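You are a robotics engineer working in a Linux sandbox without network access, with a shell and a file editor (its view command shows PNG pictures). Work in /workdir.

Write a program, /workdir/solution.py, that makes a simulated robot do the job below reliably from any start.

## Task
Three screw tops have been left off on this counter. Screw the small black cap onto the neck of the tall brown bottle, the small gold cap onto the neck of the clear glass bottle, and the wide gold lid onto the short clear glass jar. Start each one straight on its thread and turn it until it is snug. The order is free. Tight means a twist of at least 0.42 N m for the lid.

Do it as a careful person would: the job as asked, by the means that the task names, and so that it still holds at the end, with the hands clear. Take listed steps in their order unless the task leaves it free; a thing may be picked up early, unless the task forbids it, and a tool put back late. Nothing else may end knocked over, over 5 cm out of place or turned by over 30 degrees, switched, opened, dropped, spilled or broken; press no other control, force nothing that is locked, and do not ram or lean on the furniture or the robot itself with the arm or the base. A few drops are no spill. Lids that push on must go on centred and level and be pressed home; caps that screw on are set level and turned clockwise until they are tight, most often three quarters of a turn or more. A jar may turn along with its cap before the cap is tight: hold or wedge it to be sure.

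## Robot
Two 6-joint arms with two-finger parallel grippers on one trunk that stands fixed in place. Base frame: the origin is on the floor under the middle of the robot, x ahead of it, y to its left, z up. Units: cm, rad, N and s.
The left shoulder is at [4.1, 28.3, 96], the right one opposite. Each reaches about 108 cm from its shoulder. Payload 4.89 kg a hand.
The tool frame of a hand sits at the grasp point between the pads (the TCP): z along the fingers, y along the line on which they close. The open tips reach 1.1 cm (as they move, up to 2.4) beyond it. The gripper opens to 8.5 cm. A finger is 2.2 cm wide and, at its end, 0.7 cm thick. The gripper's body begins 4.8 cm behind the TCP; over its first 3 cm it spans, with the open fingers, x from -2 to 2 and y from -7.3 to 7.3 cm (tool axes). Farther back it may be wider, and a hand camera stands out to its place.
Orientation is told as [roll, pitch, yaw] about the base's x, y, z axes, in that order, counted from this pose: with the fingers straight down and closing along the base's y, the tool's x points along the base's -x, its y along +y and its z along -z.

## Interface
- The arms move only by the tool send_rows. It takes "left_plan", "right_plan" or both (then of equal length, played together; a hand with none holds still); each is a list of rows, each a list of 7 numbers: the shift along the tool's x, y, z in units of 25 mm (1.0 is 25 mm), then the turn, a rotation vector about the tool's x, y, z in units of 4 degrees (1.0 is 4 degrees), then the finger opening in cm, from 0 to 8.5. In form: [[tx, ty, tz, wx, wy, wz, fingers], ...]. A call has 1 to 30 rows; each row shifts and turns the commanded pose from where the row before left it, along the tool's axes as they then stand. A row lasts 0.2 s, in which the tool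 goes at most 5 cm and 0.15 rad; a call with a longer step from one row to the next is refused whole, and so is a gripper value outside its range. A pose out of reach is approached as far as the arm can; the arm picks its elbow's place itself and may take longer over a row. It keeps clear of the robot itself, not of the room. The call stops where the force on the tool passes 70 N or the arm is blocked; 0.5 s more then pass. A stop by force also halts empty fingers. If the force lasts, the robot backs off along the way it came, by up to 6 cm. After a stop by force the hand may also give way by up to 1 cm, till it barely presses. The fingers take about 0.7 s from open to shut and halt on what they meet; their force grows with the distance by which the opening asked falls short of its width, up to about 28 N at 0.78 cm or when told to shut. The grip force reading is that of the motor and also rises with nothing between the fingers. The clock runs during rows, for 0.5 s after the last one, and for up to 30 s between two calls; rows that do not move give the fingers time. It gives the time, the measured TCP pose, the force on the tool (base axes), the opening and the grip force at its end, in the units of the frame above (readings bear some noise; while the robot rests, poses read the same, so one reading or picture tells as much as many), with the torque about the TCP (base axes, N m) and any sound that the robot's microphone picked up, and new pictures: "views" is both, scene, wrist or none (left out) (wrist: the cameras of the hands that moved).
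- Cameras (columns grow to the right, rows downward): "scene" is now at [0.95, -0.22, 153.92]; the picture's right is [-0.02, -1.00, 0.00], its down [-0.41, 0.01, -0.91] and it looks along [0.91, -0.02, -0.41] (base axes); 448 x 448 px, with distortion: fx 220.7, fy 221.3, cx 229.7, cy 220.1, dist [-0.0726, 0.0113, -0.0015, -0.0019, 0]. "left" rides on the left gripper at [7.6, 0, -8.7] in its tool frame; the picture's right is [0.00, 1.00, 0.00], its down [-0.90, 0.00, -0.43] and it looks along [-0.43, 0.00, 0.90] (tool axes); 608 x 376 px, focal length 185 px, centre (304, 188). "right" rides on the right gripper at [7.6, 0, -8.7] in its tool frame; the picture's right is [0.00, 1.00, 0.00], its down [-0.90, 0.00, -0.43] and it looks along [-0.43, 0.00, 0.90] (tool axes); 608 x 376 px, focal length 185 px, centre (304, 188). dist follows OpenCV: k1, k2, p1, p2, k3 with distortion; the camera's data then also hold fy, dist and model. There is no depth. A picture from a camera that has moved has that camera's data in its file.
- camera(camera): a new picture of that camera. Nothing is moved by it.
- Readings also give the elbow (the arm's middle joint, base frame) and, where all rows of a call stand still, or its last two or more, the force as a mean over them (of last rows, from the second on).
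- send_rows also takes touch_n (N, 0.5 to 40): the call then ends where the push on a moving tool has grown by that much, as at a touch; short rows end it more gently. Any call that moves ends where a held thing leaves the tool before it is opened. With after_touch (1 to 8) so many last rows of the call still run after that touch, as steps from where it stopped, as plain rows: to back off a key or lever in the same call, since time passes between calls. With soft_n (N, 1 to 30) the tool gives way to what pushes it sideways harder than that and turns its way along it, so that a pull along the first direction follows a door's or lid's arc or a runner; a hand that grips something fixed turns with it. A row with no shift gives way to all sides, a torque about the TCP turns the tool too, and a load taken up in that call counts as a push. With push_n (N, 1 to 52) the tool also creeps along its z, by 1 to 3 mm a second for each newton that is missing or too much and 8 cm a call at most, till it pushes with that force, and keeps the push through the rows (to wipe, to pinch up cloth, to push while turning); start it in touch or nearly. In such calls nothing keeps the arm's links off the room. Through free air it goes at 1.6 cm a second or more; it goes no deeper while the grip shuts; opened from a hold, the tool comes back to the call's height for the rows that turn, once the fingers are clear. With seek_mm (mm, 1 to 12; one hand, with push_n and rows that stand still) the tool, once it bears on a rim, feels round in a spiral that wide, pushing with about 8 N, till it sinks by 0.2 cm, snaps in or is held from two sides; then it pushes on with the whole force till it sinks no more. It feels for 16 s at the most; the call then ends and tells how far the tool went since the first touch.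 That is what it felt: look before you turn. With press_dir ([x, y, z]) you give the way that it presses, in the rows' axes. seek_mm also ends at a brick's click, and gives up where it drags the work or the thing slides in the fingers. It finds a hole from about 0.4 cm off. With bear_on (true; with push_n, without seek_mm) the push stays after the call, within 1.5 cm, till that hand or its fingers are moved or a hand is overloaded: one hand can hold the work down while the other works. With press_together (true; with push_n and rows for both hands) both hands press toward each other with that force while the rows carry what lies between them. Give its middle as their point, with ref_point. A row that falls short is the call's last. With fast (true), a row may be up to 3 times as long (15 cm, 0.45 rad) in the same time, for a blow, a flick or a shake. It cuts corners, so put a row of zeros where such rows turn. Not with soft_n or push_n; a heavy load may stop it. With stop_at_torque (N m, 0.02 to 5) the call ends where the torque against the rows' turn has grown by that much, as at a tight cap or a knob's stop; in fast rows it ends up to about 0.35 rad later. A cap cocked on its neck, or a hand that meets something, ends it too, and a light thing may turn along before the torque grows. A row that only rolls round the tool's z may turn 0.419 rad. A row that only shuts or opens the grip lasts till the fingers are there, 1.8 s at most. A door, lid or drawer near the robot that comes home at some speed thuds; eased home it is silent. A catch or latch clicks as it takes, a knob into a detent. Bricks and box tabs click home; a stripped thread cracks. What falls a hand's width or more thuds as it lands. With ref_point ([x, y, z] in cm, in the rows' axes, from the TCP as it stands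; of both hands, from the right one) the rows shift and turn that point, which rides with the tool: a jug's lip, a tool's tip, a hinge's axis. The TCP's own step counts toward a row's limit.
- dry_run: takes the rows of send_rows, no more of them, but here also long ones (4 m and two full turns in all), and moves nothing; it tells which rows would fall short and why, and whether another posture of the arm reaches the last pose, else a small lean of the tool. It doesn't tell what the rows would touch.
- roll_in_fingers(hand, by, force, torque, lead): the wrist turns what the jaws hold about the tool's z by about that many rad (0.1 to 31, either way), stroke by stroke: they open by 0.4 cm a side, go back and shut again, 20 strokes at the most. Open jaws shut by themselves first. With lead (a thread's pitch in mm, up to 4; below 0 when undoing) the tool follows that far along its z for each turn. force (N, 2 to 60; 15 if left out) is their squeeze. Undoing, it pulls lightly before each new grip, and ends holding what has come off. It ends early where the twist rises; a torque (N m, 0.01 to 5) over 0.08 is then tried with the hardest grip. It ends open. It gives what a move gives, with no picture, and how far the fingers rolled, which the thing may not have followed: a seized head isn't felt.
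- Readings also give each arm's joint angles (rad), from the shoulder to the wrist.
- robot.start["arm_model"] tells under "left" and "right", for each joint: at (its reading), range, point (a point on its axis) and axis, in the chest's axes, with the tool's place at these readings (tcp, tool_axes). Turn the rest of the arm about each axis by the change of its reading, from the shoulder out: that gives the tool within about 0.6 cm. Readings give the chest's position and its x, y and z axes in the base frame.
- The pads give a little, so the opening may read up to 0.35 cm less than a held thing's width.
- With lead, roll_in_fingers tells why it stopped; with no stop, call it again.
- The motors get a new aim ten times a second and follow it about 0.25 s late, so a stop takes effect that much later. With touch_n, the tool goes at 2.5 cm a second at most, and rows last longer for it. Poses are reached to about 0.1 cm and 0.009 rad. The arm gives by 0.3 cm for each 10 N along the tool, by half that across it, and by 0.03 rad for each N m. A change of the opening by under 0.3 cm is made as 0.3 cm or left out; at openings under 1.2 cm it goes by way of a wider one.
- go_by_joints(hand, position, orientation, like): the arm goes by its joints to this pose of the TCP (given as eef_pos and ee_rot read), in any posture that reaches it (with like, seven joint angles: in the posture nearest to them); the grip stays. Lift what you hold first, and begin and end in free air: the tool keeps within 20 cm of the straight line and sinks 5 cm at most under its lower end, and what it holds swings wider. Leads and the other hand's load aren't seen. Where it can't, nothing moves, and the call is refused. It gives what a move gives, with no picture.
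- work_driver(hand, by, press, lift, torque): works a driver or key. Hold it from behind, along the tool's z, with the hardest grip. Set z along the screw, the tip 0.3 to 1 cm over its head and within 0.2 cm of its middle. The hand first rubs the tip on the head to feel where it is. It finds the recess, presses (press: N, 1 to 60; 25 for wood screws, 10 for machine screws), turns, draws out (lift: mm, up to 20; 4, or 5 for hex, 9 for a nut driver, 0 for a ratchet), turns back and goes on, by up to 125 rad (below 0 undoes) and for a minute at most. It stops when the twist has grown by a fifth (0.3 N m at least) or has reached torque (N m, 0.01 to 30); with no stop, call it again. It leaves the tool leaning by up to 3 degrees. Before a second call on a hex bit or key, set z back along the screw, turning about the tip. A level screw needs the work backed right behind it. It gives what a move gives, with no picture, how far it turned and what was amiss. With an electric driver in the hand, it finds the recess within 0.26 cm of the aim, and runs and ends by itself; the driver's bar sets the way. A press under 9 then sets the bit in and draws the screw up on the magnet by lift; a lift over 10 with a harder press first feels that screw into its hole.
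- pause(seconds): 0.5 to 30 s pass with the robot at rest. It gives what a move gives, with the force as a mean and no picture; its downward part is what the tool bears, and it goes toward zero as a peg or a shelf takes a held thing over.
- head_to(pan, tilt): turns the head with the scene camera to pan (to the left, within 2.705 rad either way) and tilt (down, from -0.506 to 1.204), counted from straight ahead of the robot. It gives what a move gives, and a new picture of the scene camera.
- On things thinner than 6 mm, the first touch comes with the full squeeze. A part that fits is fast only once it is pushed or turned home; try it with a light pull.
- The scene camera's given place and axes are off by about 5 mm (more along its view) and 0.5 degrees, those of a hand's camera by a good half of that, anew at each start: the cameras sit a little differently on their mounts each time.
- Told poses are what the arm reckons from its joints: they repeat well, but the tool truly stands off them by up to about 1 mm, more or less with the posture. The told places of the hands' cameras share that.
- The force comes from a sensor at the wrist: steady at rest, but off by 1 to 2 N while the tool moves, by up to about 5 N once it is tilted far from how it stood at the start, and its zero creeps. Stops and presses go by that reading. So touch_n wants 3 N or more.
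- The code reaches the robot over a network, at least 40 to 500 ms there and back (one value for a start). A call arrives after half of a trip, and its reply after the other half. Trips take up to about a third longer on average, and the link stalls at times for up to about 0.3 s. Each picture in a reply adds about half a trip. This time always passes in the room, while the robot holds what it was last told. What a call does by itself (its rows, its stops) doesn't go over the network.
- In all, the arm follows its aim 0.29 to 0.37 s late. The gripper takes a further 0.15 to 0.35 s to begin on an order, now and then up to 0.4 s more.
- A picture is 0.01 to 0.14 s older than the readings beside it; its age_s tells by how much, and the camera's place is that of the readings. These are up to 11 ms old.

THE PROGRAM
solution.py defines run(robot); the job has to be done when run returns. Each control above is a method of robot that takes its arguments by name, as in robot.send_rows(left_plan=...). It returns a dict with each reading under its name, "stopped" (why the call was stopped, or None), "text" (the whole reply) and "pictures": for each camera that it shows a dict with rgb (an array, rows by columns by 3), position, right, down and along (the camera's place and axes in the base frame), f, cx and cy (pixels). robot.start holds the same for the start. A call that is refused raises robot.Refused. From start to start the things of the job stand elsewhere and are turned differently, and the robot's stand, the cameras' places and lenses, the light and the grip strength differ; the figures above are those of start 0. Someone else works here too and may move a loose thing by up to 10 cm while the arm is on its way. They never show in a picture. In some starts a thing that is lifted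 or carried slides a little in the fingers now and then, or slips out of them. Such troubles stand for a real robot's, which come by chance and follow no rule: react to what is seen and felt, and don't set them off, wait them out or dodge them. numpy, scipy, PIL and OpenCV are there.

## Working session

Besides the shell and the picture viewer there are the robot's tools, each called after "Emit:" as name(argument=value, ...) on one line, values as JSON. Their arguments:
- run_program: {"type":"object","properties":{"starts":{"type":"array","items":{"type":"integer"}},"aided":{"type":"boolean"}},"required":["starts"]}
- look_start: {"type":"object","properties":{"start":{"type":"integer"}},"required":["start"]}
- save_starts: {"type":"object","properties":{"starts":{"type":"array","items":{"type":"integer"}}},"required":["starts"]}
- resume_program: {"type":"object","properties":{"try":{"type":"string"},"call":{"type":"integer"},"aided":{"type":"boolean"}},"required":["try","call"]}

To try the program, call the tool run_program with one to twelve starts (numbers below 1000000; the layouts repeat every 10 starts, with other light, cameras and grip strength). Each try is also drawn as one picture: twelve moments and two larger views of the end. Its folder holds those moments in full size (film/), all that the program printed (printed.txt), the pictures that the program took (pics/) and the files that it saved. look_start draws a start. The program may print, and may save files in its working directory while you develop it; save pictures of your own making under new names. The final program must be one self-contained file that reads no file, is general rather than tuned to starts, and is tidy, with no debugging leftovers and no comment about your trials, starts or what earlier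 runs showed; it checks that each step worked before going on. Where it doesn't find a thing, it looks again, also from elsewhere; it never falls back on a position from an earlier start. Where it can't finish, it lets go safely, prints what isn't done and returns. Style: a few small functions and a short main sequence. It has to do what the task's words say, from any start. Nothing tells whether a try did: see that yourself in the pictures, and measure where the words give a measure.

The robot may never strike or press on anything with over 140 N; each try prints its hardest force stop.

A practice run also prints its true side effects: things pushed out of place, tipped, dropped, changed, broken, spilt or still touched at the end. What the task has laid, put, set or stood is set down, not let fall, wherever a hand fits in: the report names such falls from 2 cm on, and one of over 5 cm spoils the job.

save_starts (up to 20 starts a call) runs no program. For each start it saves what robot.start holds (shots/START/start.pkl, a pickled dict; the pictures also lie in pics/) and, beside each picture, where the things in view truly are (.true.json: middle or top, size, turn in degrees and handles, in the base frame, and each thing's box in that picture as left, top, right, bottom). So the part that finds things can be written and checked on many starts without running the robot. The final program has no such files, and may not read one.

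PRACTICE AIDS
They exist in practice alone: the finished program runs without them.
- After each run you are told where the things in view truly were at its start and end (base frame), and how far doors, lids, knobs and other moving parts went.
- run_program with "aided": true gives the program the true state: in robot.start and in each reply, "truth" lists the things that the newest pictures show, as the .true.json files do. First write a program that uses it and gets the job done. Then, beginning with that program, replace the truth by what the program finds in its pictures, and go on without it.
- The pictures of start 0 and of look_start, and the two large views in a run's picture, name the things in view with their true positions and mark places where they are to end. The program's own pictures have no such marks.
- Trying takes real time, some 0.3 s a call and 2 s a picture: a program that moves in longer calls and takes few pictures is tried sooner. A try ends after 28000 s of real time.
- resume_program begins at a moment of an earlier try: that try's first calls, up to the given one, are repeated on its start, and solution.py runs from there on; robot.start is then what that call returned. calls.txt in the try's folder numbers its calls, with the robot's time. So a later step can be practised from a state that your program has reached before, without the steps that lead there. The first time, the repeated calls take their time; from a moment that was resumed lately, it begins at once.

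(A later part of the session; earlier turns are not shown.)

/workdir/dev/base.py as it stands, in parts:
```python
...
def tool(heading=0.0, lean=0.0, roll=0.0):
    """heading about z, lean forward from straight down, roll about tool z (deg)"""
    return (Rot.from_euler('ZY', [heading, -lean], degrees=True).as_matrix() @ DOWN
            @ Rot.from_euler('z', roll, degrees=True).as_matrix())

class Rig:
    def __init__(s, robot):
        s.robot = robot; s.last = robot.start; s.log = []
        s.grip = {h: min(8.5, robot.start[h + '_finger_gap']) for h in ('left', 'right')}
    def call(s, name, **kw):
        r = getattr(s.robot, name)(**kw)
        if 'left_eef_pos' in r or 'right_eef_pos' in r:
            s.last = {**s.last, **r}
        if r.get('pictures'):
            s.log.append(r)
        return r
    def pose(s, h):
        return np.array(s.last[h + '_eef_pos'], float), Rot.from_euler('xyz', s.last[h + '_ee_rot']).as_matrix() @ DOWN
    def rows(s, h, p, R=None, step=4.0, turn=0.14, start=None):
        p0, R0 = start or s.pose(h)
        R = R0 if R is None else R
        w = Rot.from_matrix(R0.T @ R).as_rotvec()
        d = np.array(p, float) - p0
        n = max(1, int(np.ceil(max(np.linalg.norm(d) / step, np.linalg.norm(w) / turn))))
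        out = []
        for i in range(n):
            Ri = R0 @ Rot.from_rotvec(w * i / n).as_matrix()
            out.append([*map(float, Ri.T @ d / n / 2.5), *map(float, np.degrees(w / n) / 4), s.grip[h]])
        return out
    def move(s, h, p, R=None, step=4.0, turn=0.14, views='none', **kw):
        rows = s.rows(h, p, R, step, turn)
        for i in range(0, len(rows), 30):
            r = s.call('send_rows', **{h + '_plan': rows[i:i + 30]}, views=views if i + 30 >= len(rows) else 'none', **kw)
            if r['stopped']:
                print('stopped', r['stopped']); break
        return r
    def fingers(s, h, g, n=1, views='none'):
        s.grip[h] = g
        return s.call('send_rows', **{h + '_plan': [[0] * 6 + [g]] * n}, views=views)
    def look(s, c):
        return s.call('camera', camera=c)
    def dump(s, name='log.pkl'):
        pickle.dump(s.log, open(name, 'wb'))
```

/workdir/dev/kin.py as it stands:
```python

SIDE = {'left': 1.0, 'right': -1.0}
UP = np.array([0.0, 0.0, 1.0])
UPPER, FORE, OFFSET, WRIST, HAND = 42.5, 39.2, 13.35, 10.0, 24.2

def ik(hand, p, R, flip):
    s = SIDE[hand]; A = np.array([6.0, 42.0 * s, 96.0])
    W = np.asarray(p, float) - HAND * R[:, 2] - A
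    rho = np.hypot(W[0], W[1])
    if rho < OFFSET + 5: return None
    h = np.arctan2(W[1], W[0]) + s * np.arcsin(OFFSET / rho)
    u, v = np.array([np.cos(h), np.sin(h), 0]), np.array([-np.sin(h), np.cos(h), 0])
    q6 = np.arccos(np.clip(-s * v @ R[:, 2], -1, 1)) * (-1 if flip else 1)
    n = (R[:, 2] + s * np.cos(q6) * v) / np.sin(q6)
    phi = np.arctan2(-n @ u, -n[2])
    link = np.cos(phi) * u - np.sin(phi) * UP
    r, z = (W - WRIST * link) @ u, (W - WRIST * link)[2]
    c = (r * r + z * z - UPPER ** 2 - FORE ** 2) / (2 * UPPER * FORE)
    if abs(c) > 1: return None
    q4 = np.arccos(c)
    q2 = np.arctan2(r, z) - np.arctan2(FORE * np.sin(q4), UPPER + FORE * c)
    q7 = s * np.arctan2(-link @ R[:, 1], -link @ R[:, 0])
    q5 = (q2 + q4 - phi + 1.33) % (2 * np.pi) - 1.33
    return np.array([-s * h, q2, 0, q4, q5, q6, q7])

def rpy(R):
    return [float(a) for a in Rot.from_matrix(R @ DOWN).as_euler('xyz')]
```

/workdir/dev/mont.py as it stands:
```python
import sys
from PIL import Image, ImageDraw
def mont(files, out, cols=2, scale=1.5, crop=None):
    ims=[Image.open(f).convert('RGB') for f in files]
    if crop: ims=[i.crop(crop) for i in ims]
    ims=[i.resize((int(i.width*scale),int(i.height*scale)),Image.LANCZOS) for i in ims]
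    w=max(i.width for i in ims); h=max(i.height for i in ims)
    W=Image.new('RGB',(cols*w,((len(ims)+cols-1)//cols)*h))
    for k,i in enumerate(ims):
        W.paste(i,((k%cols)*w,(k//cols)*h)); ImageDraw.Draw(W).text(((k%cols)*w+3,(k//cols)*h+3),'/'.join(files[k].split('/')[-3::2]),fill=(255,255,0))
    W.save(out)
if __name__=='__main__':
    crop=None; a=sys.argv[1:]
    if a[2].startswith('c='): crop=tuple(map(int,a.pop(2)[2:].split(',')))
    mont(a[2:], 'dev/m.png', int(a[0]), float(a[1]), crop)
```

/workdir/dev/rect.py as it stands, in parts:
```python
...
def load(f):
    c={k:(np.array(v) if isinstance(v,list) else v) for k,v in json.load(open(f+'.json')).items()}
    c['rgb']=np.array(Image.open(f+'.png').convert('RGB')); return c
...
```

View /workdir/dev/m.png

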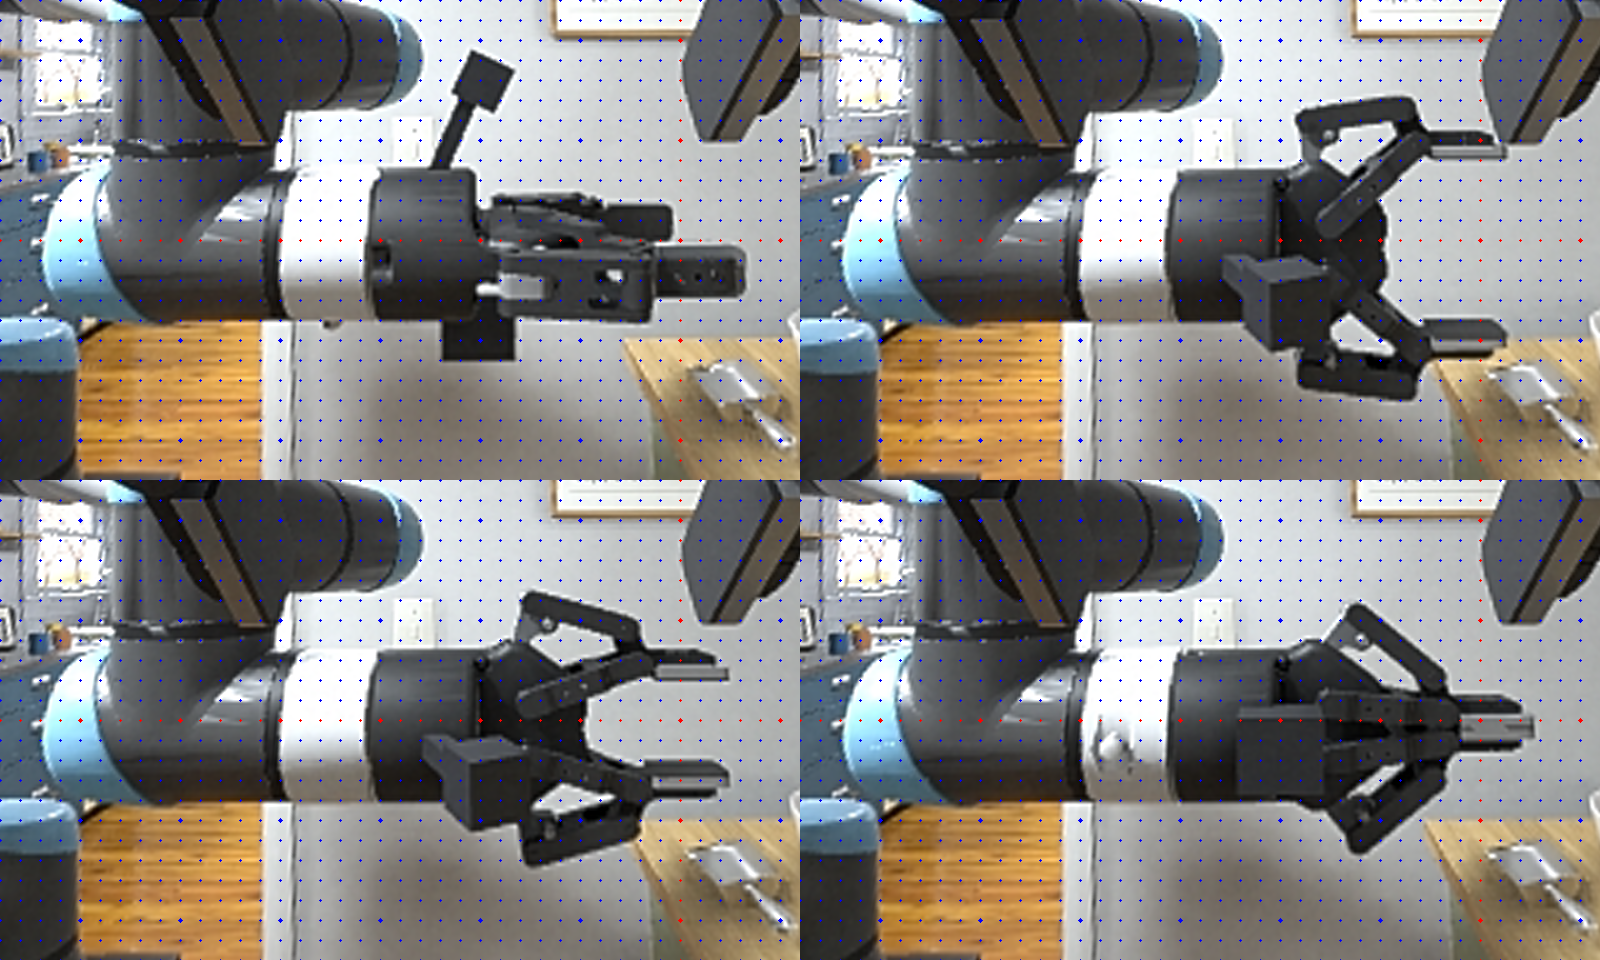

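```bash
cd /workdir; cat >> dev/kin.py <<'EOF'

def tips(gap):
    return np.sqrt(5.7 ** 2 - (gap / 2 - 0.6) ** 2) - 3.3

def joints(g, h, p, R, flip):
    return g.call('go_by_joints', hand=h, position=list(map(float, p)), orientation=rpy(R), like=[float(a) for a in ik(h, p, R, flip)])

def show(g, h, tag=''):
    r = g.last
    print(tag, 't', r['clock'], h, r[h+'_eef_pos'], 'rot', r[h+'_ee_rot'], 'F', r[h+'_wrist_force'], 'T', r[h+'_ft_torque'], 'gap', r[h+'_finger_gap'], 'gf', r[h+'_grasp_force'], r['stopped'])

def extra(r):
    return [l for l in r['text'].split('\n') if not l.startswith(('left_', 'right_', 'chest', 'head pan', 'clock'))]

def truth(r, *names):
    print('   TRUTH', [t for t in r.get('truth', []) if t['name'] in names])
EOF
cat dev/base.py dev/kin.py > dev/lib.py
cat > dev/e4.py <<'EOF'

def run(robot):
    g = Rig(robot)
    jar = np.array([84.3, 29.4, 88]); lid = np.array([81, 3, 88.0]); spot = np.array([78.5, 0, 88.0])
    # lid
    g.move('right', lid + [-3, -3, 20], tool(0, 0))
    g.move('right', lid + [0, 0, 6], tool(0, 0), views='wrist')
    g.move('right', lid + [0, 0, 0.35 + tips(6.8)], step=1.5, touch_n=8); show(g, 'right', 'at lid')
    g.fingers('right', 0, views='wrist'); show(g, 'right', 'grip lid')
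    g.move('right', lid + [0, 0, 6], views='wrist'); show(g, 'right', 'lift'); truth(g.last, 'lid')
    g.move('right', [70, -14, 115])
    # jar
    R = tool(-20, 77, 180)
    joints(g, 'left', [62, 34, 112], R, True)
    a = np.array([np.cos(np.radians(-20)), np.sin(np.radians(-20)), 0])
    grasp = jar + [0, 0, 4.4] - 0.4 * a
    g.move('left', grasp - 8 * a + [0, 0, 2], R, views='wrist')
    g.move('left', grasp - 6 * a, R); show(g, 'left', 'pre')
    g.move('left', grasp, R, step=1, views='wrist'); show(g, 'left', 'at jar'); truth(g.last, 'empty salt jar')
    g.fingers('left', 0, views='wrist'); show(g, 'left', 'grip'); truth(g.last, 'empty salt jar')
    g.move('left', grasp + [0, 0, 2.5], R, step=1); show(g, 'left', 'lift')
    g.move('left', grasp + spot - jar + [0, 0, 2.5], R, step=2); show(g, 'left', 'carry')
    r = g.move('left', grasp + spot - jar + [0, 0, -0.4], R, step=0.3, touch_n=4, views='both'); show(g, 'left', 'down'); print(extra(r)); truth(g.last, 'empty salt jar')
    Rs = tool(-20 + 180 - 360, 0) if False else tool(-20, 0, 0)
    for roll in (180, 170, 150, 90, -170, -150, -90):
        print(roll, ik('right', spot + [0, 0, 12], tool(-20, 0, roll), False))
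    g.dump()
EOF
cat dev/lib.py dev/e4.py > solution.py
```

```text
(no output)
```

Emit:
run_program(starts=[0], aided=true)

```text
start 0: the program ran to its end; ended at 35 s after 14 calls; force stops 0; side effects: salt jar was pushed out of place; salt jar is still touched; salt jar/cap is still touched; picture: runs/005_start0/film.png
truly, at the start (base frame, cm): almond oil bottle middle [94.7, 9.5, 97.4], turned 118.0 degrees; gift bottle middle [82.1, -14.8, 94.4], turned -129.0 degrees; empty salt jar middle [84.3, 29.4, 92.1], turned -104.0 degrees; lid middle [82.0, 18.0, 88.8], turned 0.0 degrees
truly, at the end (base frame, cm): almond oil bottle middle [94.7, 9.5, 97.4], turned 118.0 degrees; gift bottle middle [82.1, -14.8, 94.4], turned -129.0 degrees; empty salt jar middle [78.3, 0.2, 92.1], turned -101.0 degrees; lid middle [70.0, -14.0, 114.4], turned 0.0 degrees; lid middle [82.0, 18.0, 88.8], turned 0.0 degrees; lid middle [82.0, -23.0, 88.8], turned 0.0 degrees; essence drawer middle [94.8, -16.0, 74.6], slid to 0.0 (shut 0.0, open 36.0); mixing cup middle [98.8, -26.0, 92.0], turned 0.0 degrees; funnel middle [116.0, -6.0, 94.2], turned -90.0 degrees; sample dish middle [103.0, 32.0, 90.6], turned 0.0 degrees; lotion keg middle [112.0, -26.0, 97.5], turned -90.0 degrees; mould drawer middle [93.6, -16.0, 54.9], slid to 0.0 (shut 0.0, open 36.0)
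truly, parts that move: essence drawer slides from 0 (shut) to 360 (open) mm: 0 at the start, 0 to 0 on the way, 0 at the end; lotion keg pump slides from 0 (shut) to 25 (open) mm: -0 at the start, -0 to -0 on the way, -0 at the end; mould drawer slides from 0 (shut) to 360 (open) mm: 0 at the start, 0 to 0 on the way, 0 at the end
id', 'centre': [82.0, -23.0, 88.8], 'size': [4.0, 4.0, 1.6], 'yaw': 0.0, 'tilt': 0, 'foot_top_z': [88.0, 89.6]}]
pre t 20.6 left [78.27, 31.6, 92.47] rot [-0.001, 1.344, 2.791] F [-2.3, -1.6, 2.6] T [0.21, 0.24, 0.3] gap 8.52 gf 0.1 None
at jar t 22.9 left [83.91, 29.57, 92.34] rot [0.0, 1.342, 2.793] F [-2.1, -1.5, 2.3] T [0.17, 0.22, 0.29] gap 8.52 gf 0.0 None
   TRUTH [{'name': 'empty salt jar', 'centre': [84.3, 29.4, 92.1], 'size': [8.0, 8.0, 8.3], 'yaw': -104.0, 'tilt': 0, 'foot_top_z': [88.0, 96.3]}]
grip t 25.2 left [83.96, 29.55, 92.36] rot [-0.002, 1.342, 2.794] F [-2.2, -1.0, 2.1] T [0.16, 0.2, 0.3] gap 7.92 gf 27.2 None
   TRUTH [{'name': 'empty salt jar', 'centre': [84.3, 29.4, 92.1], 'size': [8.0, 8.0, 8.3], 'yaw': -104.0, 'tilt': 0, 'foot_top_z': [88.0, 96.3]}]
lift t 27.0 left [83.89, 29.54, 94.81] rot [-0.011, 1.348, 2.785] F [-1.8, -2.2, 0.5] T [0.17, 0.18, 0.36] gap 7.92 gf 27.6 None
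carry t 31.0 left [78.1, 0.19, 95.11] rot [0.0, 1.343, 2.791] F [-2.1, -2.0, 1.1] T [0.2, 0.25, 0.34] gap 7.85 gf 25.6 None
stopped stopped in row 11 (left hand): the force on the tool changed by as much as was asked; the commanded pose now lies on the row's line, as far along as the tool got
down t 34.2 left [78.18, 0.2, 92.36] rot [0.0, 1.343, 2.789] F [-1.7, -1.8, 3.2] T [0.24, 0.28, 0.34] gap 7.85 gf 25.6 stopped in row 11 (left hand): the force on the tool changed by as much as was asked; the commanded pose now lies on the row's line, as far along as the tool got
["left joints allow a turn about the tool's z of: [2.967, -2.967]", "stopped in row 11 (left hand): the force on the tool changed by as much as was asked; the commanded pose now lies on the row's line, as far along as the tool got"]
   TRUTH [{'name': 'empty salt jar', 'centre': [78.3, 0.2, 92.1], 'size': [8.0, 8.0, 8.3], 'yaw': -101.0, 'tilt': 0, 'foot_top_z': [88.0, 96.3]}]
180 [ 0.36505288  0.91081593  0.          0.60527986  1.51609579  1.57079633
 -2.42747392]
170 [ 0.36505288  0.91081593  0.          0.60527986  1.51609579  1.57079633
 -2.60200685]
150 [ 0.36505288  0.91081593  0.          0.60527986  1.51609579  1.57079633
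 -2.9510727 ]
90 [0.36505288 0.91081593 0.         0.60527986 1.51609579 1.57079633
 2.28491506]
-170 [ 0.36505288  0.91081593  0.          0.60527986  1.51609579  1.57079633
 -2.252941  ]
-150 [ 0.36505288  0.91081593  0.          0.60527986  1.51609579  1.57079633
 -1.90387515]
-90 [ 0.36505288  0.91081593  0.          0.60527986  1.51609579  1.57079633
 -0.8566776 ]
```

```bash
cd /workdir; R=$(ls -d runs/* | tail -1); cut -c1-420 $R/printed.txt; P=$R/pics;  python3 dev/mont.py 3 1 $(ls $P/*.png | grep -v -e 000_)
```

```text
at lid t 7.4 right [81.0, 3.02, 90.1] rot [0.0, 0.0, 0.0] F [-0.3, 0.1, 0.1] T [-0.02, -0.04, 0.01] gap 8.52 gf 0.0 None
grip lid t 9.6 right [81.0, 3.03, 90.13] rot [0.0, 0.0, 0.0] F [0.6, 0.3, 2.6] T [-0.02, 0.06, 0.01] gap 6.72 gf 27.9 None
lift t 10.8 right [81.05, 2.92, 93.87] rot [0.0, 0.0, 0.0] F [0.1, -0.3, -0.5] T [0.03, 0.02, -0.01] gap 6.77 gf 7.9 None
   TRUTH [{'name': 'lid', 'centre': [81.0, 2.9, 92.5], 'size': [6.8, 6.8, 1.5], 'yaw': 0.0, 'tilt': 0, 'foot_top_z': [91.8, 93.3]}, {'name': 'lid', 'centre': [82.0, 18.0, 88.8], 'size': [3.4, 3.4, 1.6], 'yaw': 0.0, 'tilt': 0, 'foot_top_z': [88.0, 89.6]}, {'name': 'lid', 'centre': [82.0, -23.0, 88.8], 'size': [4.0, 4.0, 1.6], 'yaw': 0.0, 'tilt': 0, 'foot_top_z': [88.0, 89.6]}]
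pre t 20.6 left [78.27, 31.6, 92.47] rot [-0.001, 1.344, 2.791] F [-2.3, -1.6, 2.6] T [0.21, 0.24, 0.3] gap 8.52 gf 0.1 None
at jar t 22.9 left [83.91, 29.57, 92.34] rot [0.0, 1.342, 2.793] F [-2.1, -1.5, 2.3] T [0.17, 0.22, 0.29] gap 8.52 gf 0.0 None
   TRUTH [{'name': 'empty salt jar', 'centre': [84.3, 29.4, 92.1], 'size': [8.0, 8.0, 8.3], 'yaw': -104.0, 'tilt': 0, 'foot_top_z': [88.0, 96.3]}]
grip t 25.2 left [83.96, 29.55, 92.36] rot [-0.002, 1.342, 2.794] F [-2.2, -1.0, 2.1] T [0.16, 0.2, 0.3] gap 7.92 gf 27.2 None
   TRUTH [{'name': 'empty salt jar', 'centre': [84.3, 29.4, 92.1], 'size': [8.0, 8.0, 8.3], 'yaw': -104.0, 'tilt': 0, 'foot_top_z': [88.0, 96.3]}]
lift t 27.0 left [83.89, 29.54, 94.81] rot [-0.011, 1.348, 2.785] F [-1.8, -2.2, 0.5] T [0.17, 0.18, 0.36] gap 7.92 gf 27.6 None
carry t 31.0 left [78.1, 0.19, 95.11] rot [0.0, 1.343, 2.791] F [-2.1, -2.0, 1.1] T [0.2, 0.25, 0.34] gap 7.85 gf 25.6 None
stopped stopped in row 11 (left hand): the force on the tool changed by as much as was asked; the commanded pose now lies on the row's line, as far along as the tool got
down t 34.2 left [78.18, 0.2, 92.36] rot [0.0, 1.343, 2.789] F [-1.7, -1.8, 3.2] T [0.24, 0.28, 0.34] gap 7.85 gf 25.6 stopped in row 11 (left hand): the force on the tool changed by as much as was asked; the commanded pose now lies on the row's line, as far along as the tool got
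["left joints allow a turn about the tool's z of: [2.967, -2.967]", "stopped in row 11 (left hand): the force on the tool changed by as much as was asked; the commanded pose now lies on the row's line, as far along as the tool got"]
   TRUTH [{'name': 'empty salt jar', 'centre': [78.3, 0.2, 92.1], 'size': [8.0, 8.0, 8.3], 'yaw': -101.0, 'tilt': 0, 'foot_top_z': [88.0, 96.3]}]
180 [ 0.36505288  0.91081593  0.          0.60527986  1.51609579  1.57079633
 -2.42747392]
170 [ 0.36505288  0.91081593  0.          0.60527986  1.51609579  1.57079633
 -2.60200685]
150 [ 0.36505288  0.91081593  0.          0.60527986  1.51609579  1.57079633
 -2.9510727 ]
90 [0.36505288 0.91081593 0.         0.60527986 1.51609579 1.57079633
 2.28491506]
-170 [ 0.36505288  0.91081593  0.          0.60527986  1.51609579  1.57079633
 -2.252941  ]
-150 [ 0.36505288  0.91081593  0.          0.60527986  1.51609579  1.57079633
 -1.90387515]
-90 [ 0.36505288  0.91081593  0.          0.60527986  1.51609579  1.57079633
 -0.8566776 ]
```

View /workdir/dev/m.png

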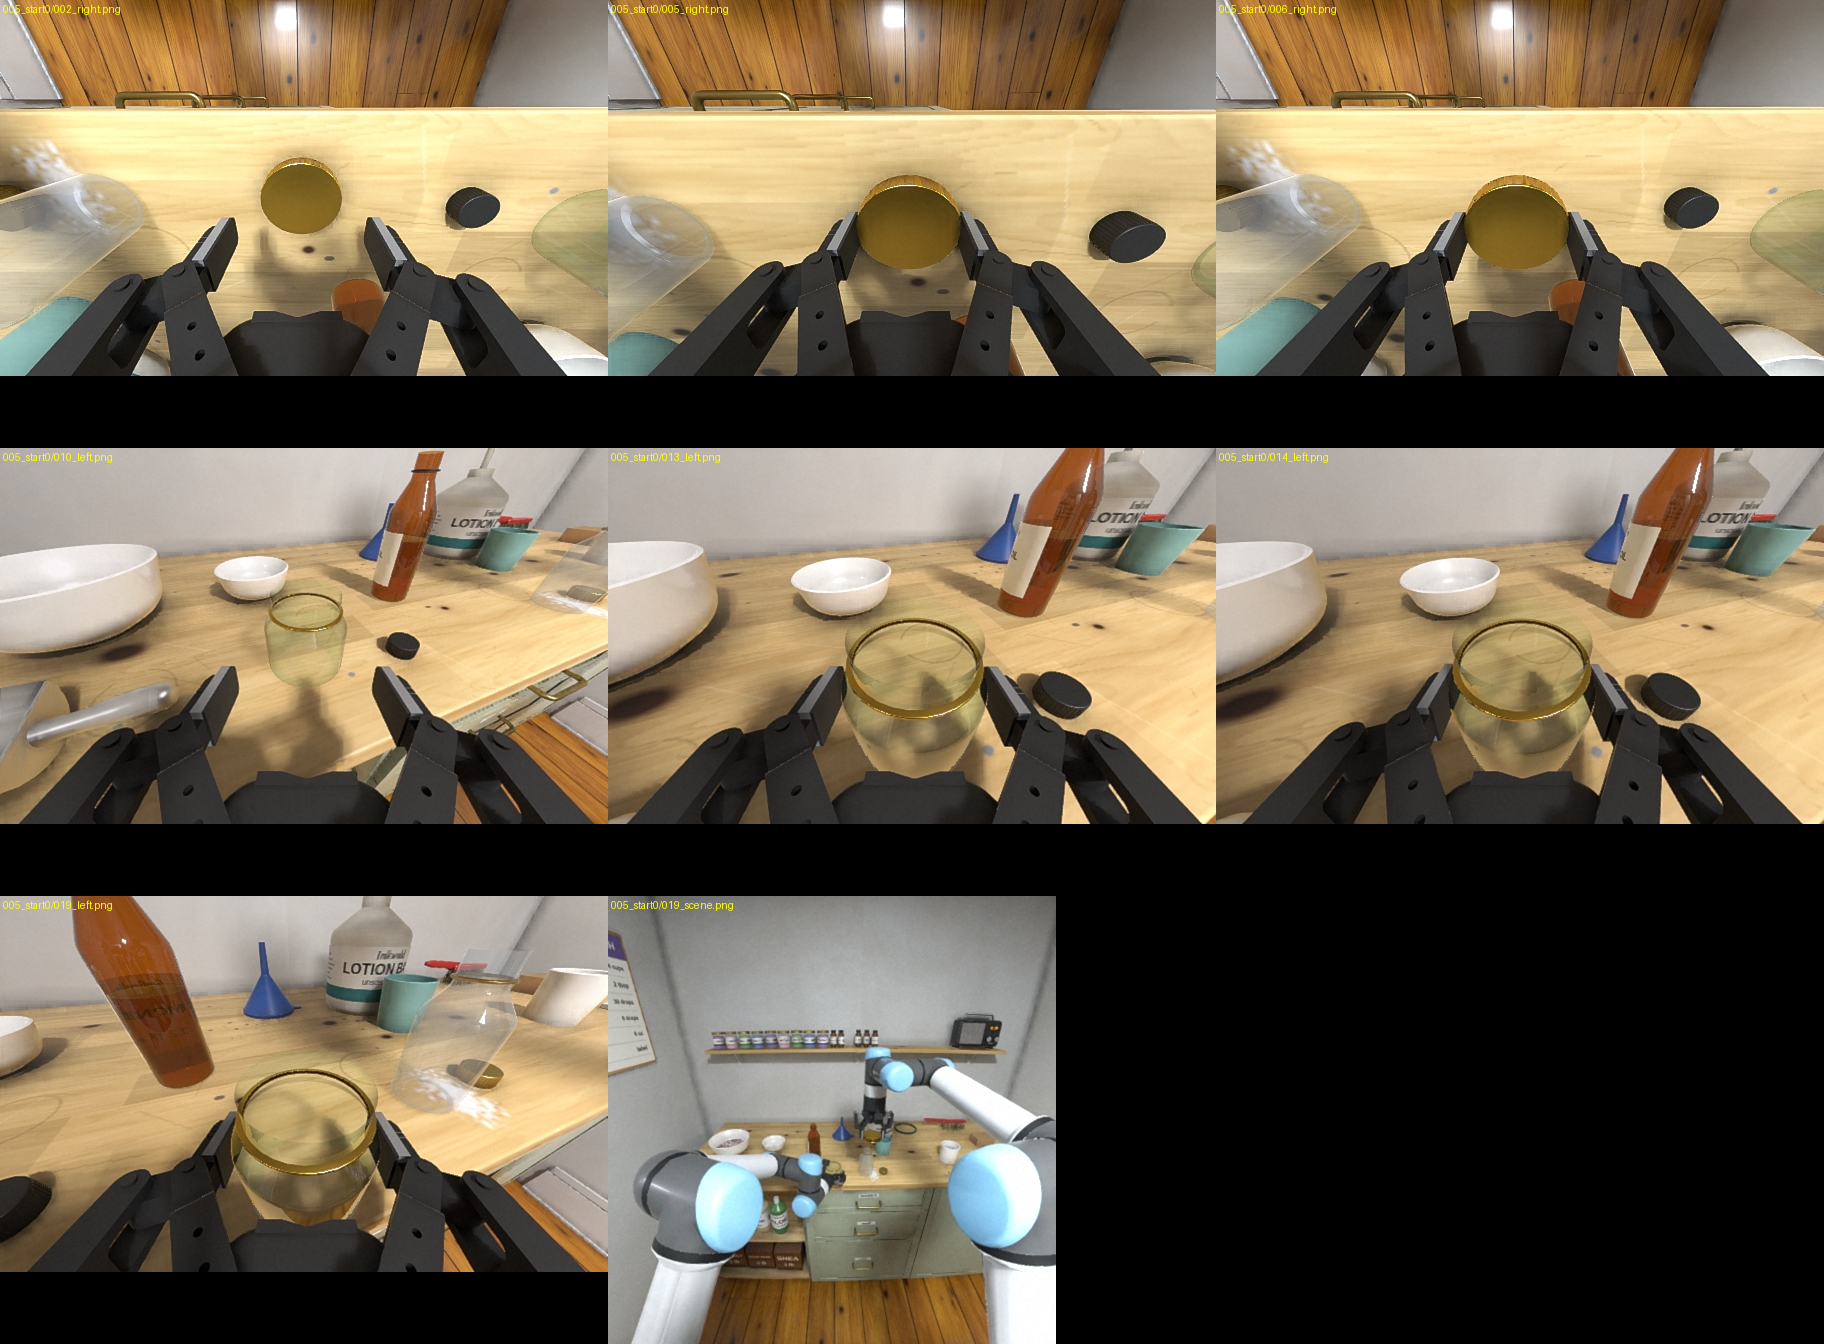

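```bash
cd /workdir; R=$(ls -d runs/* | tail -1); cat $R/calls.txt; python3 - <<EOF
import pickle
L=pickle.load(open('$R/log.pkl','rb'))
for r in L:
    print(r['clock'], r['right_eef_pos'], r['right_finger_gap'], r['right_grasp_force'], [t for t in r['truth'] if t['size'][0]==6.8] if all('size' in t for t in r['truth']) else [t for t in r['truth'] if t.get('size',[0])[0]==6.8])
EOF
python3 dev/mont.py 3 4 c=200,170,330,290 $R/film/0[3-7]*.png $R/pics/019_scene.png; python3 -c "
from PIL import Image; print(Image.open('$R/film/'+__import__('os').listdir('$R/film')[0]).size)"
```

```text
1 3.0 s send_rows
2 4.8 s send_rows
3 7.4 s send_rows
4 9.6 s send_rows
5 10.8 s send_rows
6 13.4 s send_rows
7 17.2 s go_by_joints
8 19.4 s send_rows
9 20.6 s send_rows
10 22.9 s send_rows
11 25.2 s send_rows
12 27.0 s send_rows
13 31.0 s send_rows
14 34.2 s send_rows
4.8 [81.02, 3.04, 93.93] 8.52 0.0 [{'name': 'lid', 'centre': [81.0, 3.0, 88.7], 'size': [6.8, 6.8, 1.5], 'yaw': 0.0, 'tilt': 0, 'foot_top_z': [88.0, 89.5]}]
9.6 [81.0, 3.03, 90.13] 6.72 27.9 [{'name': 'lid', 'centre': [81.0, 3.0, 88.7], 'size': [6.8, 6.8, 1.5], 'yaw': 0.0, 'tilt': 0, 'foot_top_z': [88.0, 89.5]}]
10.8 [81.05, 2.92, 93.87] 6.77 7.9 [{'name': 'lid', 'centre': [81.0, 2.9, 92.5], 'size': [6.8, 6.8, 1.5], 'yaw': 0.0, 'tilt': 0, 'foot_top_z': [91.8, 93.3]}]
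19.4 [70.02, -14.02, 115.05] 6.72 27.0 [{'name': 'lid', 'centre': [70.0, -14.0, 114.4], 'size': [6.8, 6.8, 1.5], 'yaw': 0.0, 'tilt': 0, 'foot_top_z': [113.6, 115.1]}]
22.9 [69.99, -14.0, 115.08] 6.72 27.2 [{'name': 'lid', 'centre': [70.0, -14.0, 114.4], 'size': [6.8, 6.8, 1.5], 'yaw': 0.0, 'tilt': 0, 'foot_top_z': [113.6, 115.1]}]
25.2 [70.0, -14.0, 115.07] 6.72 27.3 [{'name': 'lid', 'centre': [70.0, -14.0, 114.4], 'size': [6.8, 6.8, 1.5], 'yaw': 0.0, 'tilt': 0, 'foot_top_z': [113.6, 115.1]}]
34.2 [70.0, -14.0, 115.07] 6.72 27.4 [{'name': 'lid', 'centre': [70.0, -14.0, 114.4], 'size': [6.8, 6.8, 1.5], 'yaw': 0.0, 'tilt': 0, 'foot_top_z': [113.6, 115.1]}]
(640, 400)
```

View /workdir/dev/m.png

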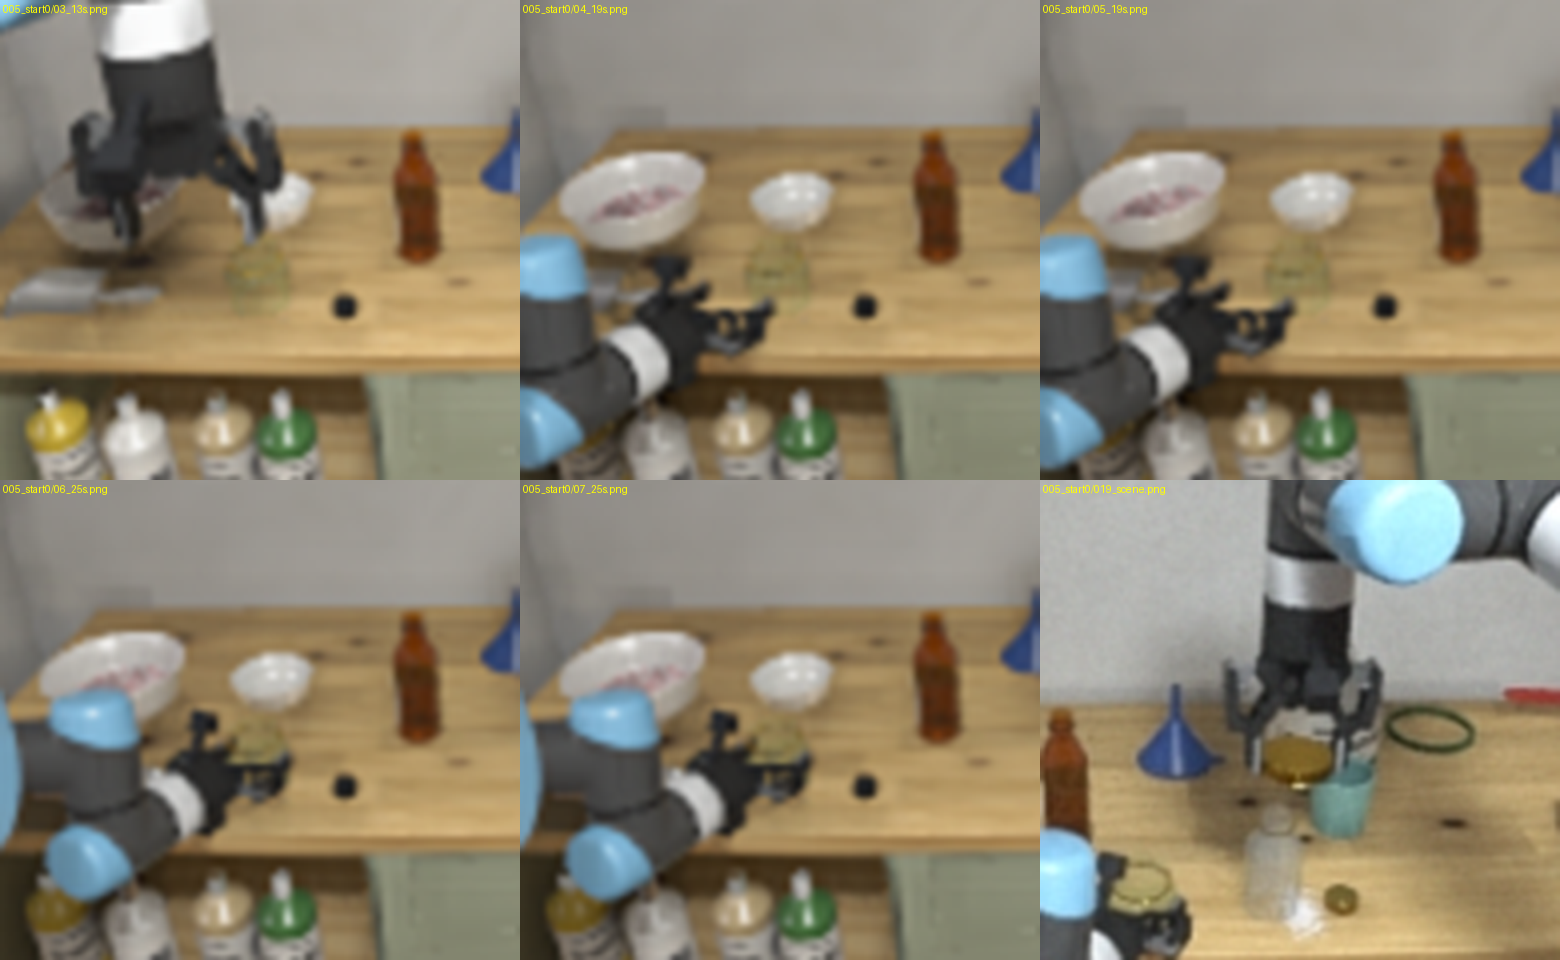

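```bash
cd /workdir; python3 - <<'EOF'
s=open('dev/base.py').read()
s=s.replace("""        s.grip = {h""","""        s.aim = {h: s.pose(h) for h in ('left', 'right')}
        s.grip = {h""")
s=s.replace("""        if r.get('pictures'):""","""        for h in s.aim:
            if (r.get('stopped') or name != 'send_rows' or 'push_n' in kw) and (kw.get('hand') == h or h + '_plan' in kw):
                s.aim[h] = s.pose(h)
        if r.get('pictures'):""")
s=s.replace("p0, R0 = start or s.pose(h)","p0, R0 = start or s.aim[h]")
s=s.replace("""        rows = s.rows(h, p, R, step, turn)
""","""        rows = s.rows(h, p, R, step, turn)
        s.aim[h] = np.array(p, float), s.aim[h][1] if R is None else R
""")
open('dev/base.py','w').write(s)
EOF
cat dev/base.py dev/kin.py > dev/lib.py
cat > dev/e5.py <<'EOF'

def lidstate(g):
    r = g.look('left')
    print('   LID', [t for t in r['truth'] if t.get('size', [0])[0] in (6.8, 8.0)])
def run(robot):
    g = Rig(robot); g.grip = dict(left=0, right=0)
    jar = np.array([78.3, 0.2, 88.0])
    g.move('right', [72, -10, 115], tool(-20, 0, -90), turn=0.14)
    g.move('right', [72, -10, 115], tool(-20, 0, -170), turn=0.14)
    g.move('right', jar + [0, 0, 14], tool(-20, 0, -200), views='wrist'); show(g, 'right', 'above')
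    r = robot.dry_run(right_plan=[[0, 0, 2.0, 0, 0, 0, 0]] + [[0, 0, 0, 0, 0, 2.5, 0]] * 14); print(r['text'])
    g.move('right', jar + [0, 0, 10.5], views='wrist'); show(g, 'right', 'above'); lidstate(g)
    r = g.move('right', jar + [0, 0, 7.5], step=0.15, touch_n=4); show(g, 'right', 'touch'); lidstate(g)
    r = g.call('send_rows', right_plan=[[0] * 7] * 3, push_n=8, seek_mm=4, views='none'); show(g, 'right', 'seek'); print(extra(r)); lidstate(g)
    for i in range(7):
        r = g.call('send_rows', right_plan=[[0, 0, 0, 0, 0, 1.5, 0]] * 10, push_n=5, stop_at_torque=0.5, views='none'); show(g, 'right', 'turn'); show(g, 'left'); print(extra(r)); lidstate(g)
        if r['stopped']: break
        g.fingers('right', 7.8)
        g.move('right', g.aim['right'][0], tool(-20, 0, -200))
        g.fingers('right', 0); show(g, 'right', 'regrip')
    g.dump()
EOF
cat dev/lib.py dev/e5.py > solution.py
```

```text
(no output)
```

Emit:
resume_program(try="005_start0", call=14, aided=true)

```text
start 0: the program ran to its end; ended at 88 s after 27 calls; force stops 0; side effects: salt jar was pushed out of place; salt jar is still touched; salt jar/cap is still touched; picture: runs/006_start0/film.png
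truly, at the start (base frame, cm): almond oil bottle middle [94.7, 9.5, 97.4], turned 118.0 degrees; gift bottle middle [82.1, -14.8, 94.4], turned -129.0 degrees; empty salt jar middle [84.3, 29.4, 92.1], turned -104.0 degrees; lid middle [82.0, 18.0, 88.8], turned 0.0 degrees
truly, at the end (base frame, cm): almond oil bottle middle [94.7, 9.5, 97.4], turned 118.0 degrees; gift bottle middle [82.1, -14.8, 94.4], turned -129.0 degrees; empty salt jar middle [78.4, 0.0, 92.2], turned -101.0 degrees; lid middle [78.4, 0.0, 96.0], turned -7.0 degrees; lid middle [82.0, 18.0, 88.8], turned 0.0 degrees; lid middle [82.0, -23.0, 88.8], turned 0.0 degrees; essence drawer middle [94.8, -16.0, 74.6], slid to 0.0 (shut 0.0, open 36.0); mixing cup middle [98.8, -26.0, 92.0], turned 0.0 degrees; funnel middle [116.0, -6.0, 94.2], turned -90.0 degrees; sample dish middle [103.0, 32.0, 90.6], turned 0.0 degrees; lotion keg middle [112.0, -26.0, 97.5], turned -90.0 degrees; lotion keg pump middle [109.8, -26.0, 111.2], slid to -0.0 (shut 0.0, open 2.5); mould drawer middle [93.6, -16.0, 54.9], slid to 0.0 (shut 0.0, open 36.0)
truly, parts that move: essence drawer slides from 0 (shut) to 360 (open) mm: 0 at the start, 0 to 0 on the way, 0 at the end; lotion keg pump slides from 0 (shut) to 25 (open) mm: -0 at the start, -0 to -0 on the way, -0 at the end; mould drawer slides from 0 (shut) to 360 (open) mm: 0 at the start, 0 to 0 on the way, 0 at the end
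4, 96.9]}]
regrip t 66.5 right [78.39, 0.0, 96.6] rot [-0.004, -0.005, 3.14] F [-0.3, -0.5, 0.3] T [0.07, -0.04, 0.0] gap 6.79 gf 28.2 None
turn t 69.3 right [78.38, 0.02, 96.52] rot [-0.002, -0.005, 2.092] F [-0.3, -0.7, 6.4] T [0.03, 0.08, 0.05] gap 6.79 gf 27.9 None
 t 69.3 left [78.23, 0.05, 92.37] rot [-0.016, 1.339, 2.766] F [-1.6, -1.2, 0.6] T [0.08, 0.1, 0.24] gap 7.85 gf 25.5 None
["right joints allow a turn about the tool's z of: [4.712, -1.222]"]
   LID [{'name': 'empty salt jar', 'centre': [78.4, 0.0, 92.2], 'size': [8.0, 8.0, 8.3], 'yaw': -101.0, 'tilt': 0, 'foot_top_z': [88.0, 96.3]}, {'name': 'lid', 'centre': [78.4, 0.0, 96.1], 'size': [6.8, 6.8, 1.5], 'yaw': 59.0, 'tilt': 0, 'foot_top_z': [95.3, 96.8]}]
regrip t 76.3 right [78.37, -0.01, 96.27] rot [-0.003, -0.002, -3.138] F [-0.3, -0.6, -0.1] T [0.09, -0.04, -0.01] gap 6.77 gf 28.2 None
turn t 79.2 right [78.39, 0.03, 96.19] rot [0.0, -0.002, 2.099] F [-0.4, -0.7, 5.8] T [0.07, 0.09, 0.06] gap 6.77 gf 27.8 None
 t 79.2 left [78.24, 0.05, 92.36] rot [-0.005, 1.339, 2.779] F [-1.7, -1.2, 0.5] T [0.0, 0.14, 0.17] gap 7.85 gf 25.8 None
["right joints allow a turn about the tool's z of: [4.712, -1.222]"]
   LID [{'name': 'empty salt jar', 'centre': [78.4, 0.0, 92.2], 'size': [8.0, 8.0, 8.3], 'yaw': -101.0, 'tilt': 0, 'foot_top_z': [88.0, 96.3]}, {'name': 'lid', 'centre': [78.4, 0.0, 96.0], 'size': [6.8, 6.8, 1.5], 'yaw': -1.0, 'tilt': 0, 'foot_top_z': [95.2, 96.8]}]
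regrip t 86.3 right [78.38, -0.01, 95.92] rot [0.0, -0.004, 3.138] F [0.0, -0.2, -0.2] T [0.19, -0.03, 0.08] gap 6.72 gf 27.9 None
turn t 87.6 right [78.37, -0.01, 95.99] rot [-0.005, -0.002, 3.012] F [-0.3, -0.7, 0.6] T [0.25, 0.03, -0.56] gap 6.72 gf 27.6 stopped in row 3 (right hand): the torque grew by the amount asked; the commanded pose is now the measured one
 t 87.6 left [78.25, 0.02, 92.38] rot [-0.028, 1.335, 2.76] F [-1.9, -1.3, 2.6] T [0.04, 0.23, 0.95] gap 7.85 gf 25.6 stopped in row 3 (right hand): the torque grew by the amount asked; the commanded pose is now the measured one
["right joints allow a turn about the tool's z of: [5.585, -0.349]", 'stopped in row 3 (right hand): the torque grew by the amount asked; the commanded pose is now the measured one']
   LID [{'name': 'empty salt jar', 'centre': [78.4, 0.0, 92.2], 'size': [8.0, 8.0, 8.3], 'yaw': -101.0, 'tilt': 0, 'foot_top_z': [88.0, 96.3]}, {'name': 'lid', 'centre': [78.4, 0.0, 96.0], 'size': [6.8, 6.8, 1.5], 'yaw': -7.0, 'tilt': 0, 'foot_top_z': [95.2, 96.8]}]
```

```bash
cd /workdir; R=$(ls -d runs/* | tail -1); cut -c1-620 $R/printed.txt
```

```text
above t 41.9 right [78.31, 0.22, 102.01] rot [0.002, 0.002, 3.138] F [0.4, -0.3, 1.0] T [0.05, 0.05, 0.01] gap 6.72 gf 27.4 None
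every row is in reach
above t 43.5 right [78.27, 0.22, 98.55] rot [0.002, 0.002, 3.136] F [0.0, 0.0, 0.3] T [0.0, 0.01, 0.01] gap 6.72 gf 26.7 None
   LID [{'name': 'empty salt jar', 'centre': [78.3, 0.1, 92.2], 'size': [8.0, 8.0, 8.3], 'yaw': -101.0, 'tilt': 0, 'foot_top_z': [88.0, 96.3]}, {'name': 'lid', 'centre': [78.3, 0.2, 97.8], 'size': [6.8, 6.8, 1.5], 'yaw': 180.0, 'tilt': 0, 'foot_top_z': [97.1, 98.6]}]
stopped stopped in row 14 (right hand): the force on the tool changed by as much as was asked; the commanded pose now lies on the row's line, as far along as the tool got
touch t 47.6 right [78.28, 0.17, 96.88] rot [0.0, 0.0, 3.138] F [0.5, -1.2, 1.0] T [0.14, 0.04, 0.01] gap 6.72 gf 26.9 stopped in row 14 (right hand): the force on the tool changed by as much as was asked; the commanded pose now lies on the row's line, as far along as the tool got
   LID [{'name': 'empty salt jar', 'centre': [78.3, 0.2, 92.2], 'size': [8.0, 8.0, 8.3], 'yaw': -101.0, 'tilt': 0, 'foot_top_z': [88.0, 96.3]}, {'name': 'lid', 'centre': [78.3, 0.2, 96.2], 'size': [6.8, 6.8, 1.5], 'yaw': 180.0, 'tilt': 0, 'foot_top_z': [95.4, 97.0]}]
seek t 56.2 right [78.36, -0.03, 96.89] rot [-0.007, 0.002, 3.133] F [0.3, 0.3, 0.1] T [0.02, -0.01, 0.01] gap 6.72 gf 28.1 stopped in row 3 (right hand): it sank and bears again, or is held from two sides; the commanded pose is now the measured one
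["right joints allow a turn about the tool's z of: [5.76, -0.175]", 'the right tool went since the first touch: [0.09, -0.21, 0.02]', 'stopped in row 3 (right hand): it sank and bears again, or is held from two sides; the commanded pose is now the measured one']
   LID [{'name': 'empty salt jar', 'centre': [78.4, 0.0, 92.2], 'size': [8.0, 8.0, 8.3], 'yaw': -101.0, 'tilt': 0, 'foot_top_z': [88.0, 96.4]}, {'name': 'lid', 'centre': [78.4, 0.0, 96.2], 'size': [6.8, 6.8, 1.5], 'yaw': 179.0, 'tilt': 0, 'foot_top_z': [95.4, 97.0]}]
turn t 59.5 right [78.36, 0.01, 96.82] rot [-0.005, -0.003, 2.086] F [-0.2, -0.1, 5.7] T [-0.02, 0.07, 0.06] gap 6.72 gf 27.1 None
 t 59.5 left [78.23, 0.04, 92.38] rot [-0.026, 1.339, 2.758] F [-1.6, -1.8, 1.6] T [0.11, 0.19, 0.25] gap 7.85 gf 25.6 None
["right joints allow a turn about the tool's z of: [4.712, -1.222]"]
   LID [{'name': 'empty salt jar', 'centre': [78.4, 0.0, 92.2], 'size': [8.0, 8.0, 8.3], 'yaw': -101.0, 'tilt': 0, 'foot_top_z': [88.0, 96.3]}, {'name': 'lid', 'centre': [78.4, 0.0, 96.1], 'size': [6.8, 6.8, 1.5], 'yaw': 119.0, 'tilt': 0, 'foot_top_z': [95.4, 96.9]}]
regrip t 66.5 right [78.39, 0.0, 96.6] rot [-0.004, -0.005, 3.14] F [-0.3, -0.5, 0.3] T [0.07, -0.04, 0.0] gap 6.79 gf 28.2 None
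turn t 69.3 right [78.38, 0.02, 96.52] rot [-0.002, -0.005, 2.092] F [-0.3, -0.7, 6.4] T [0.03, 0.08, 0.05] gap 6.79 gf 27.9 None
 t 69.3 left [78.23, 0.05, 92.37] rot [-0.016, 1.339, 2.766] F [-1.6, -1.2, 0.6] T [0.08, 0.1, 0.24] gap 7.85 gf 25.5 None
["right joints allow a turn about the tool's z of: [4.712, -1.222]"]
   LID [{'name': 'empty salt jar', 'centre': [78.4, 0.0, 92.2], 'size': [8.0, 8.0, 8.3], 'yaw': -101.0, 'tilt': 0, 'foot_top_z': [88.0, 96.3]}, {'name': 'lid', 'centre': [78.4, 0.0, 96.1], 'size': [6.8, 6.8, 1.5], 'yaw': 59.0, 'tilt': 0, 'foot_top_z': [95.3, 96.8]}]
regrip t 76.3 right [78.37, -0.01, 96.27] rot [-0.003, -0.002, -3.138] F [-0.3, -0.6, -0.1] T [0.09, -0.04, -0.01] gap 6.77 gf 28.2 None
turn t 79.2 right [78.39, 0.03, 96.19] rot [0.0, -0.002, 2.099] F [-0.4, -0.7, 5.8] T [0.07, 0.09, 0.06] gap 6.77 gf 27.8 None
 t 79.2 left [78.24, 0.05, 92.36] rot [-0.005, 1.339, 2.779] F [-1.7, -1.2, 0.5] T [0.0, 0.14, 0.17] gap 7.85 gf 25.8 None
["right joints allow a turn about the tool's z of: [4.712, -1.222]"]
   LID [{'name': 'empty salt jar', 'centre': [78.4, 0.0, 92.2], 'size': [8.0, 8.0, 8.3], 'yaw': -101.0, 'tilt': 0, 'foot_top_z': [88.0, 96.3]}, {'name': 'lid', 'centre': [78.4, 0.0, 96.0], 'size': [6.8, 6.8, 1.5], 'yaw': -1.0, 'tilt': 0, 'foot_top_z': [95.2, 96.8]}]
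regrip t 86.3 right [78.38, -0.01, 95.92] rot [0.0, -0.004, 3.138] F [0.0, -0.2, -0.2] T [0.19, -0.03, 0.08] gap 6.72 gf 27.9 None
turn t 87.6 right [78.37, -0.01, 95.99] rot [-0.005, -0.002, 3.012] F [-0.3, -0.7, 0.6] T [0.25, 0.03, -0.56] gap 6.72 gf 27.6 stopped in row 3 (right hand): the torque grew by the amount asked; the commanded pose is now the measured one
 t 87.6 left [78.25, 0.02, 92.38] rot [-0.028, 1.335, 2.76] F [-1.9, -1.3, 2.6] T [0.04, 0.23, 0.95] gap 7.85 gf 25.6 stopped in row 3 (right hand): the torque grew by the amount asked; the commanded pose is now the measured one
["right joints allow a turn about the tool's z of: [5.585, -0.349]", 'stopped in row 3 (right hand): the torque grew by the amount asked; the commanded pose is now the measured one']
   LID [{'name': 'empty salt jar', 'centre': [78.4, 0.0, 92.2], 'size': [8.0, 8.0, 8.3], 'yaw': -101.0, 'tilt': 0, 'foot_top_z': [88.0, 96.3]}, {'name': 'lid', 'centre': [78.4, 0.0, 96.0], 'size': [6.8, 6.8, 1.5], 'yaw': -7.0, 'tilt': 0, 'foot_top_z': [95.2, 96.8]}]
```

```bash
cd /workdir; R=$(ls -d runs/* | tail -1); P=$R/pics; python3 dev/mont.py 3 1 $(ls $P/*.png | grep -v -e 000_ -e scene | tail -9)
```

```text
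(no output)
```

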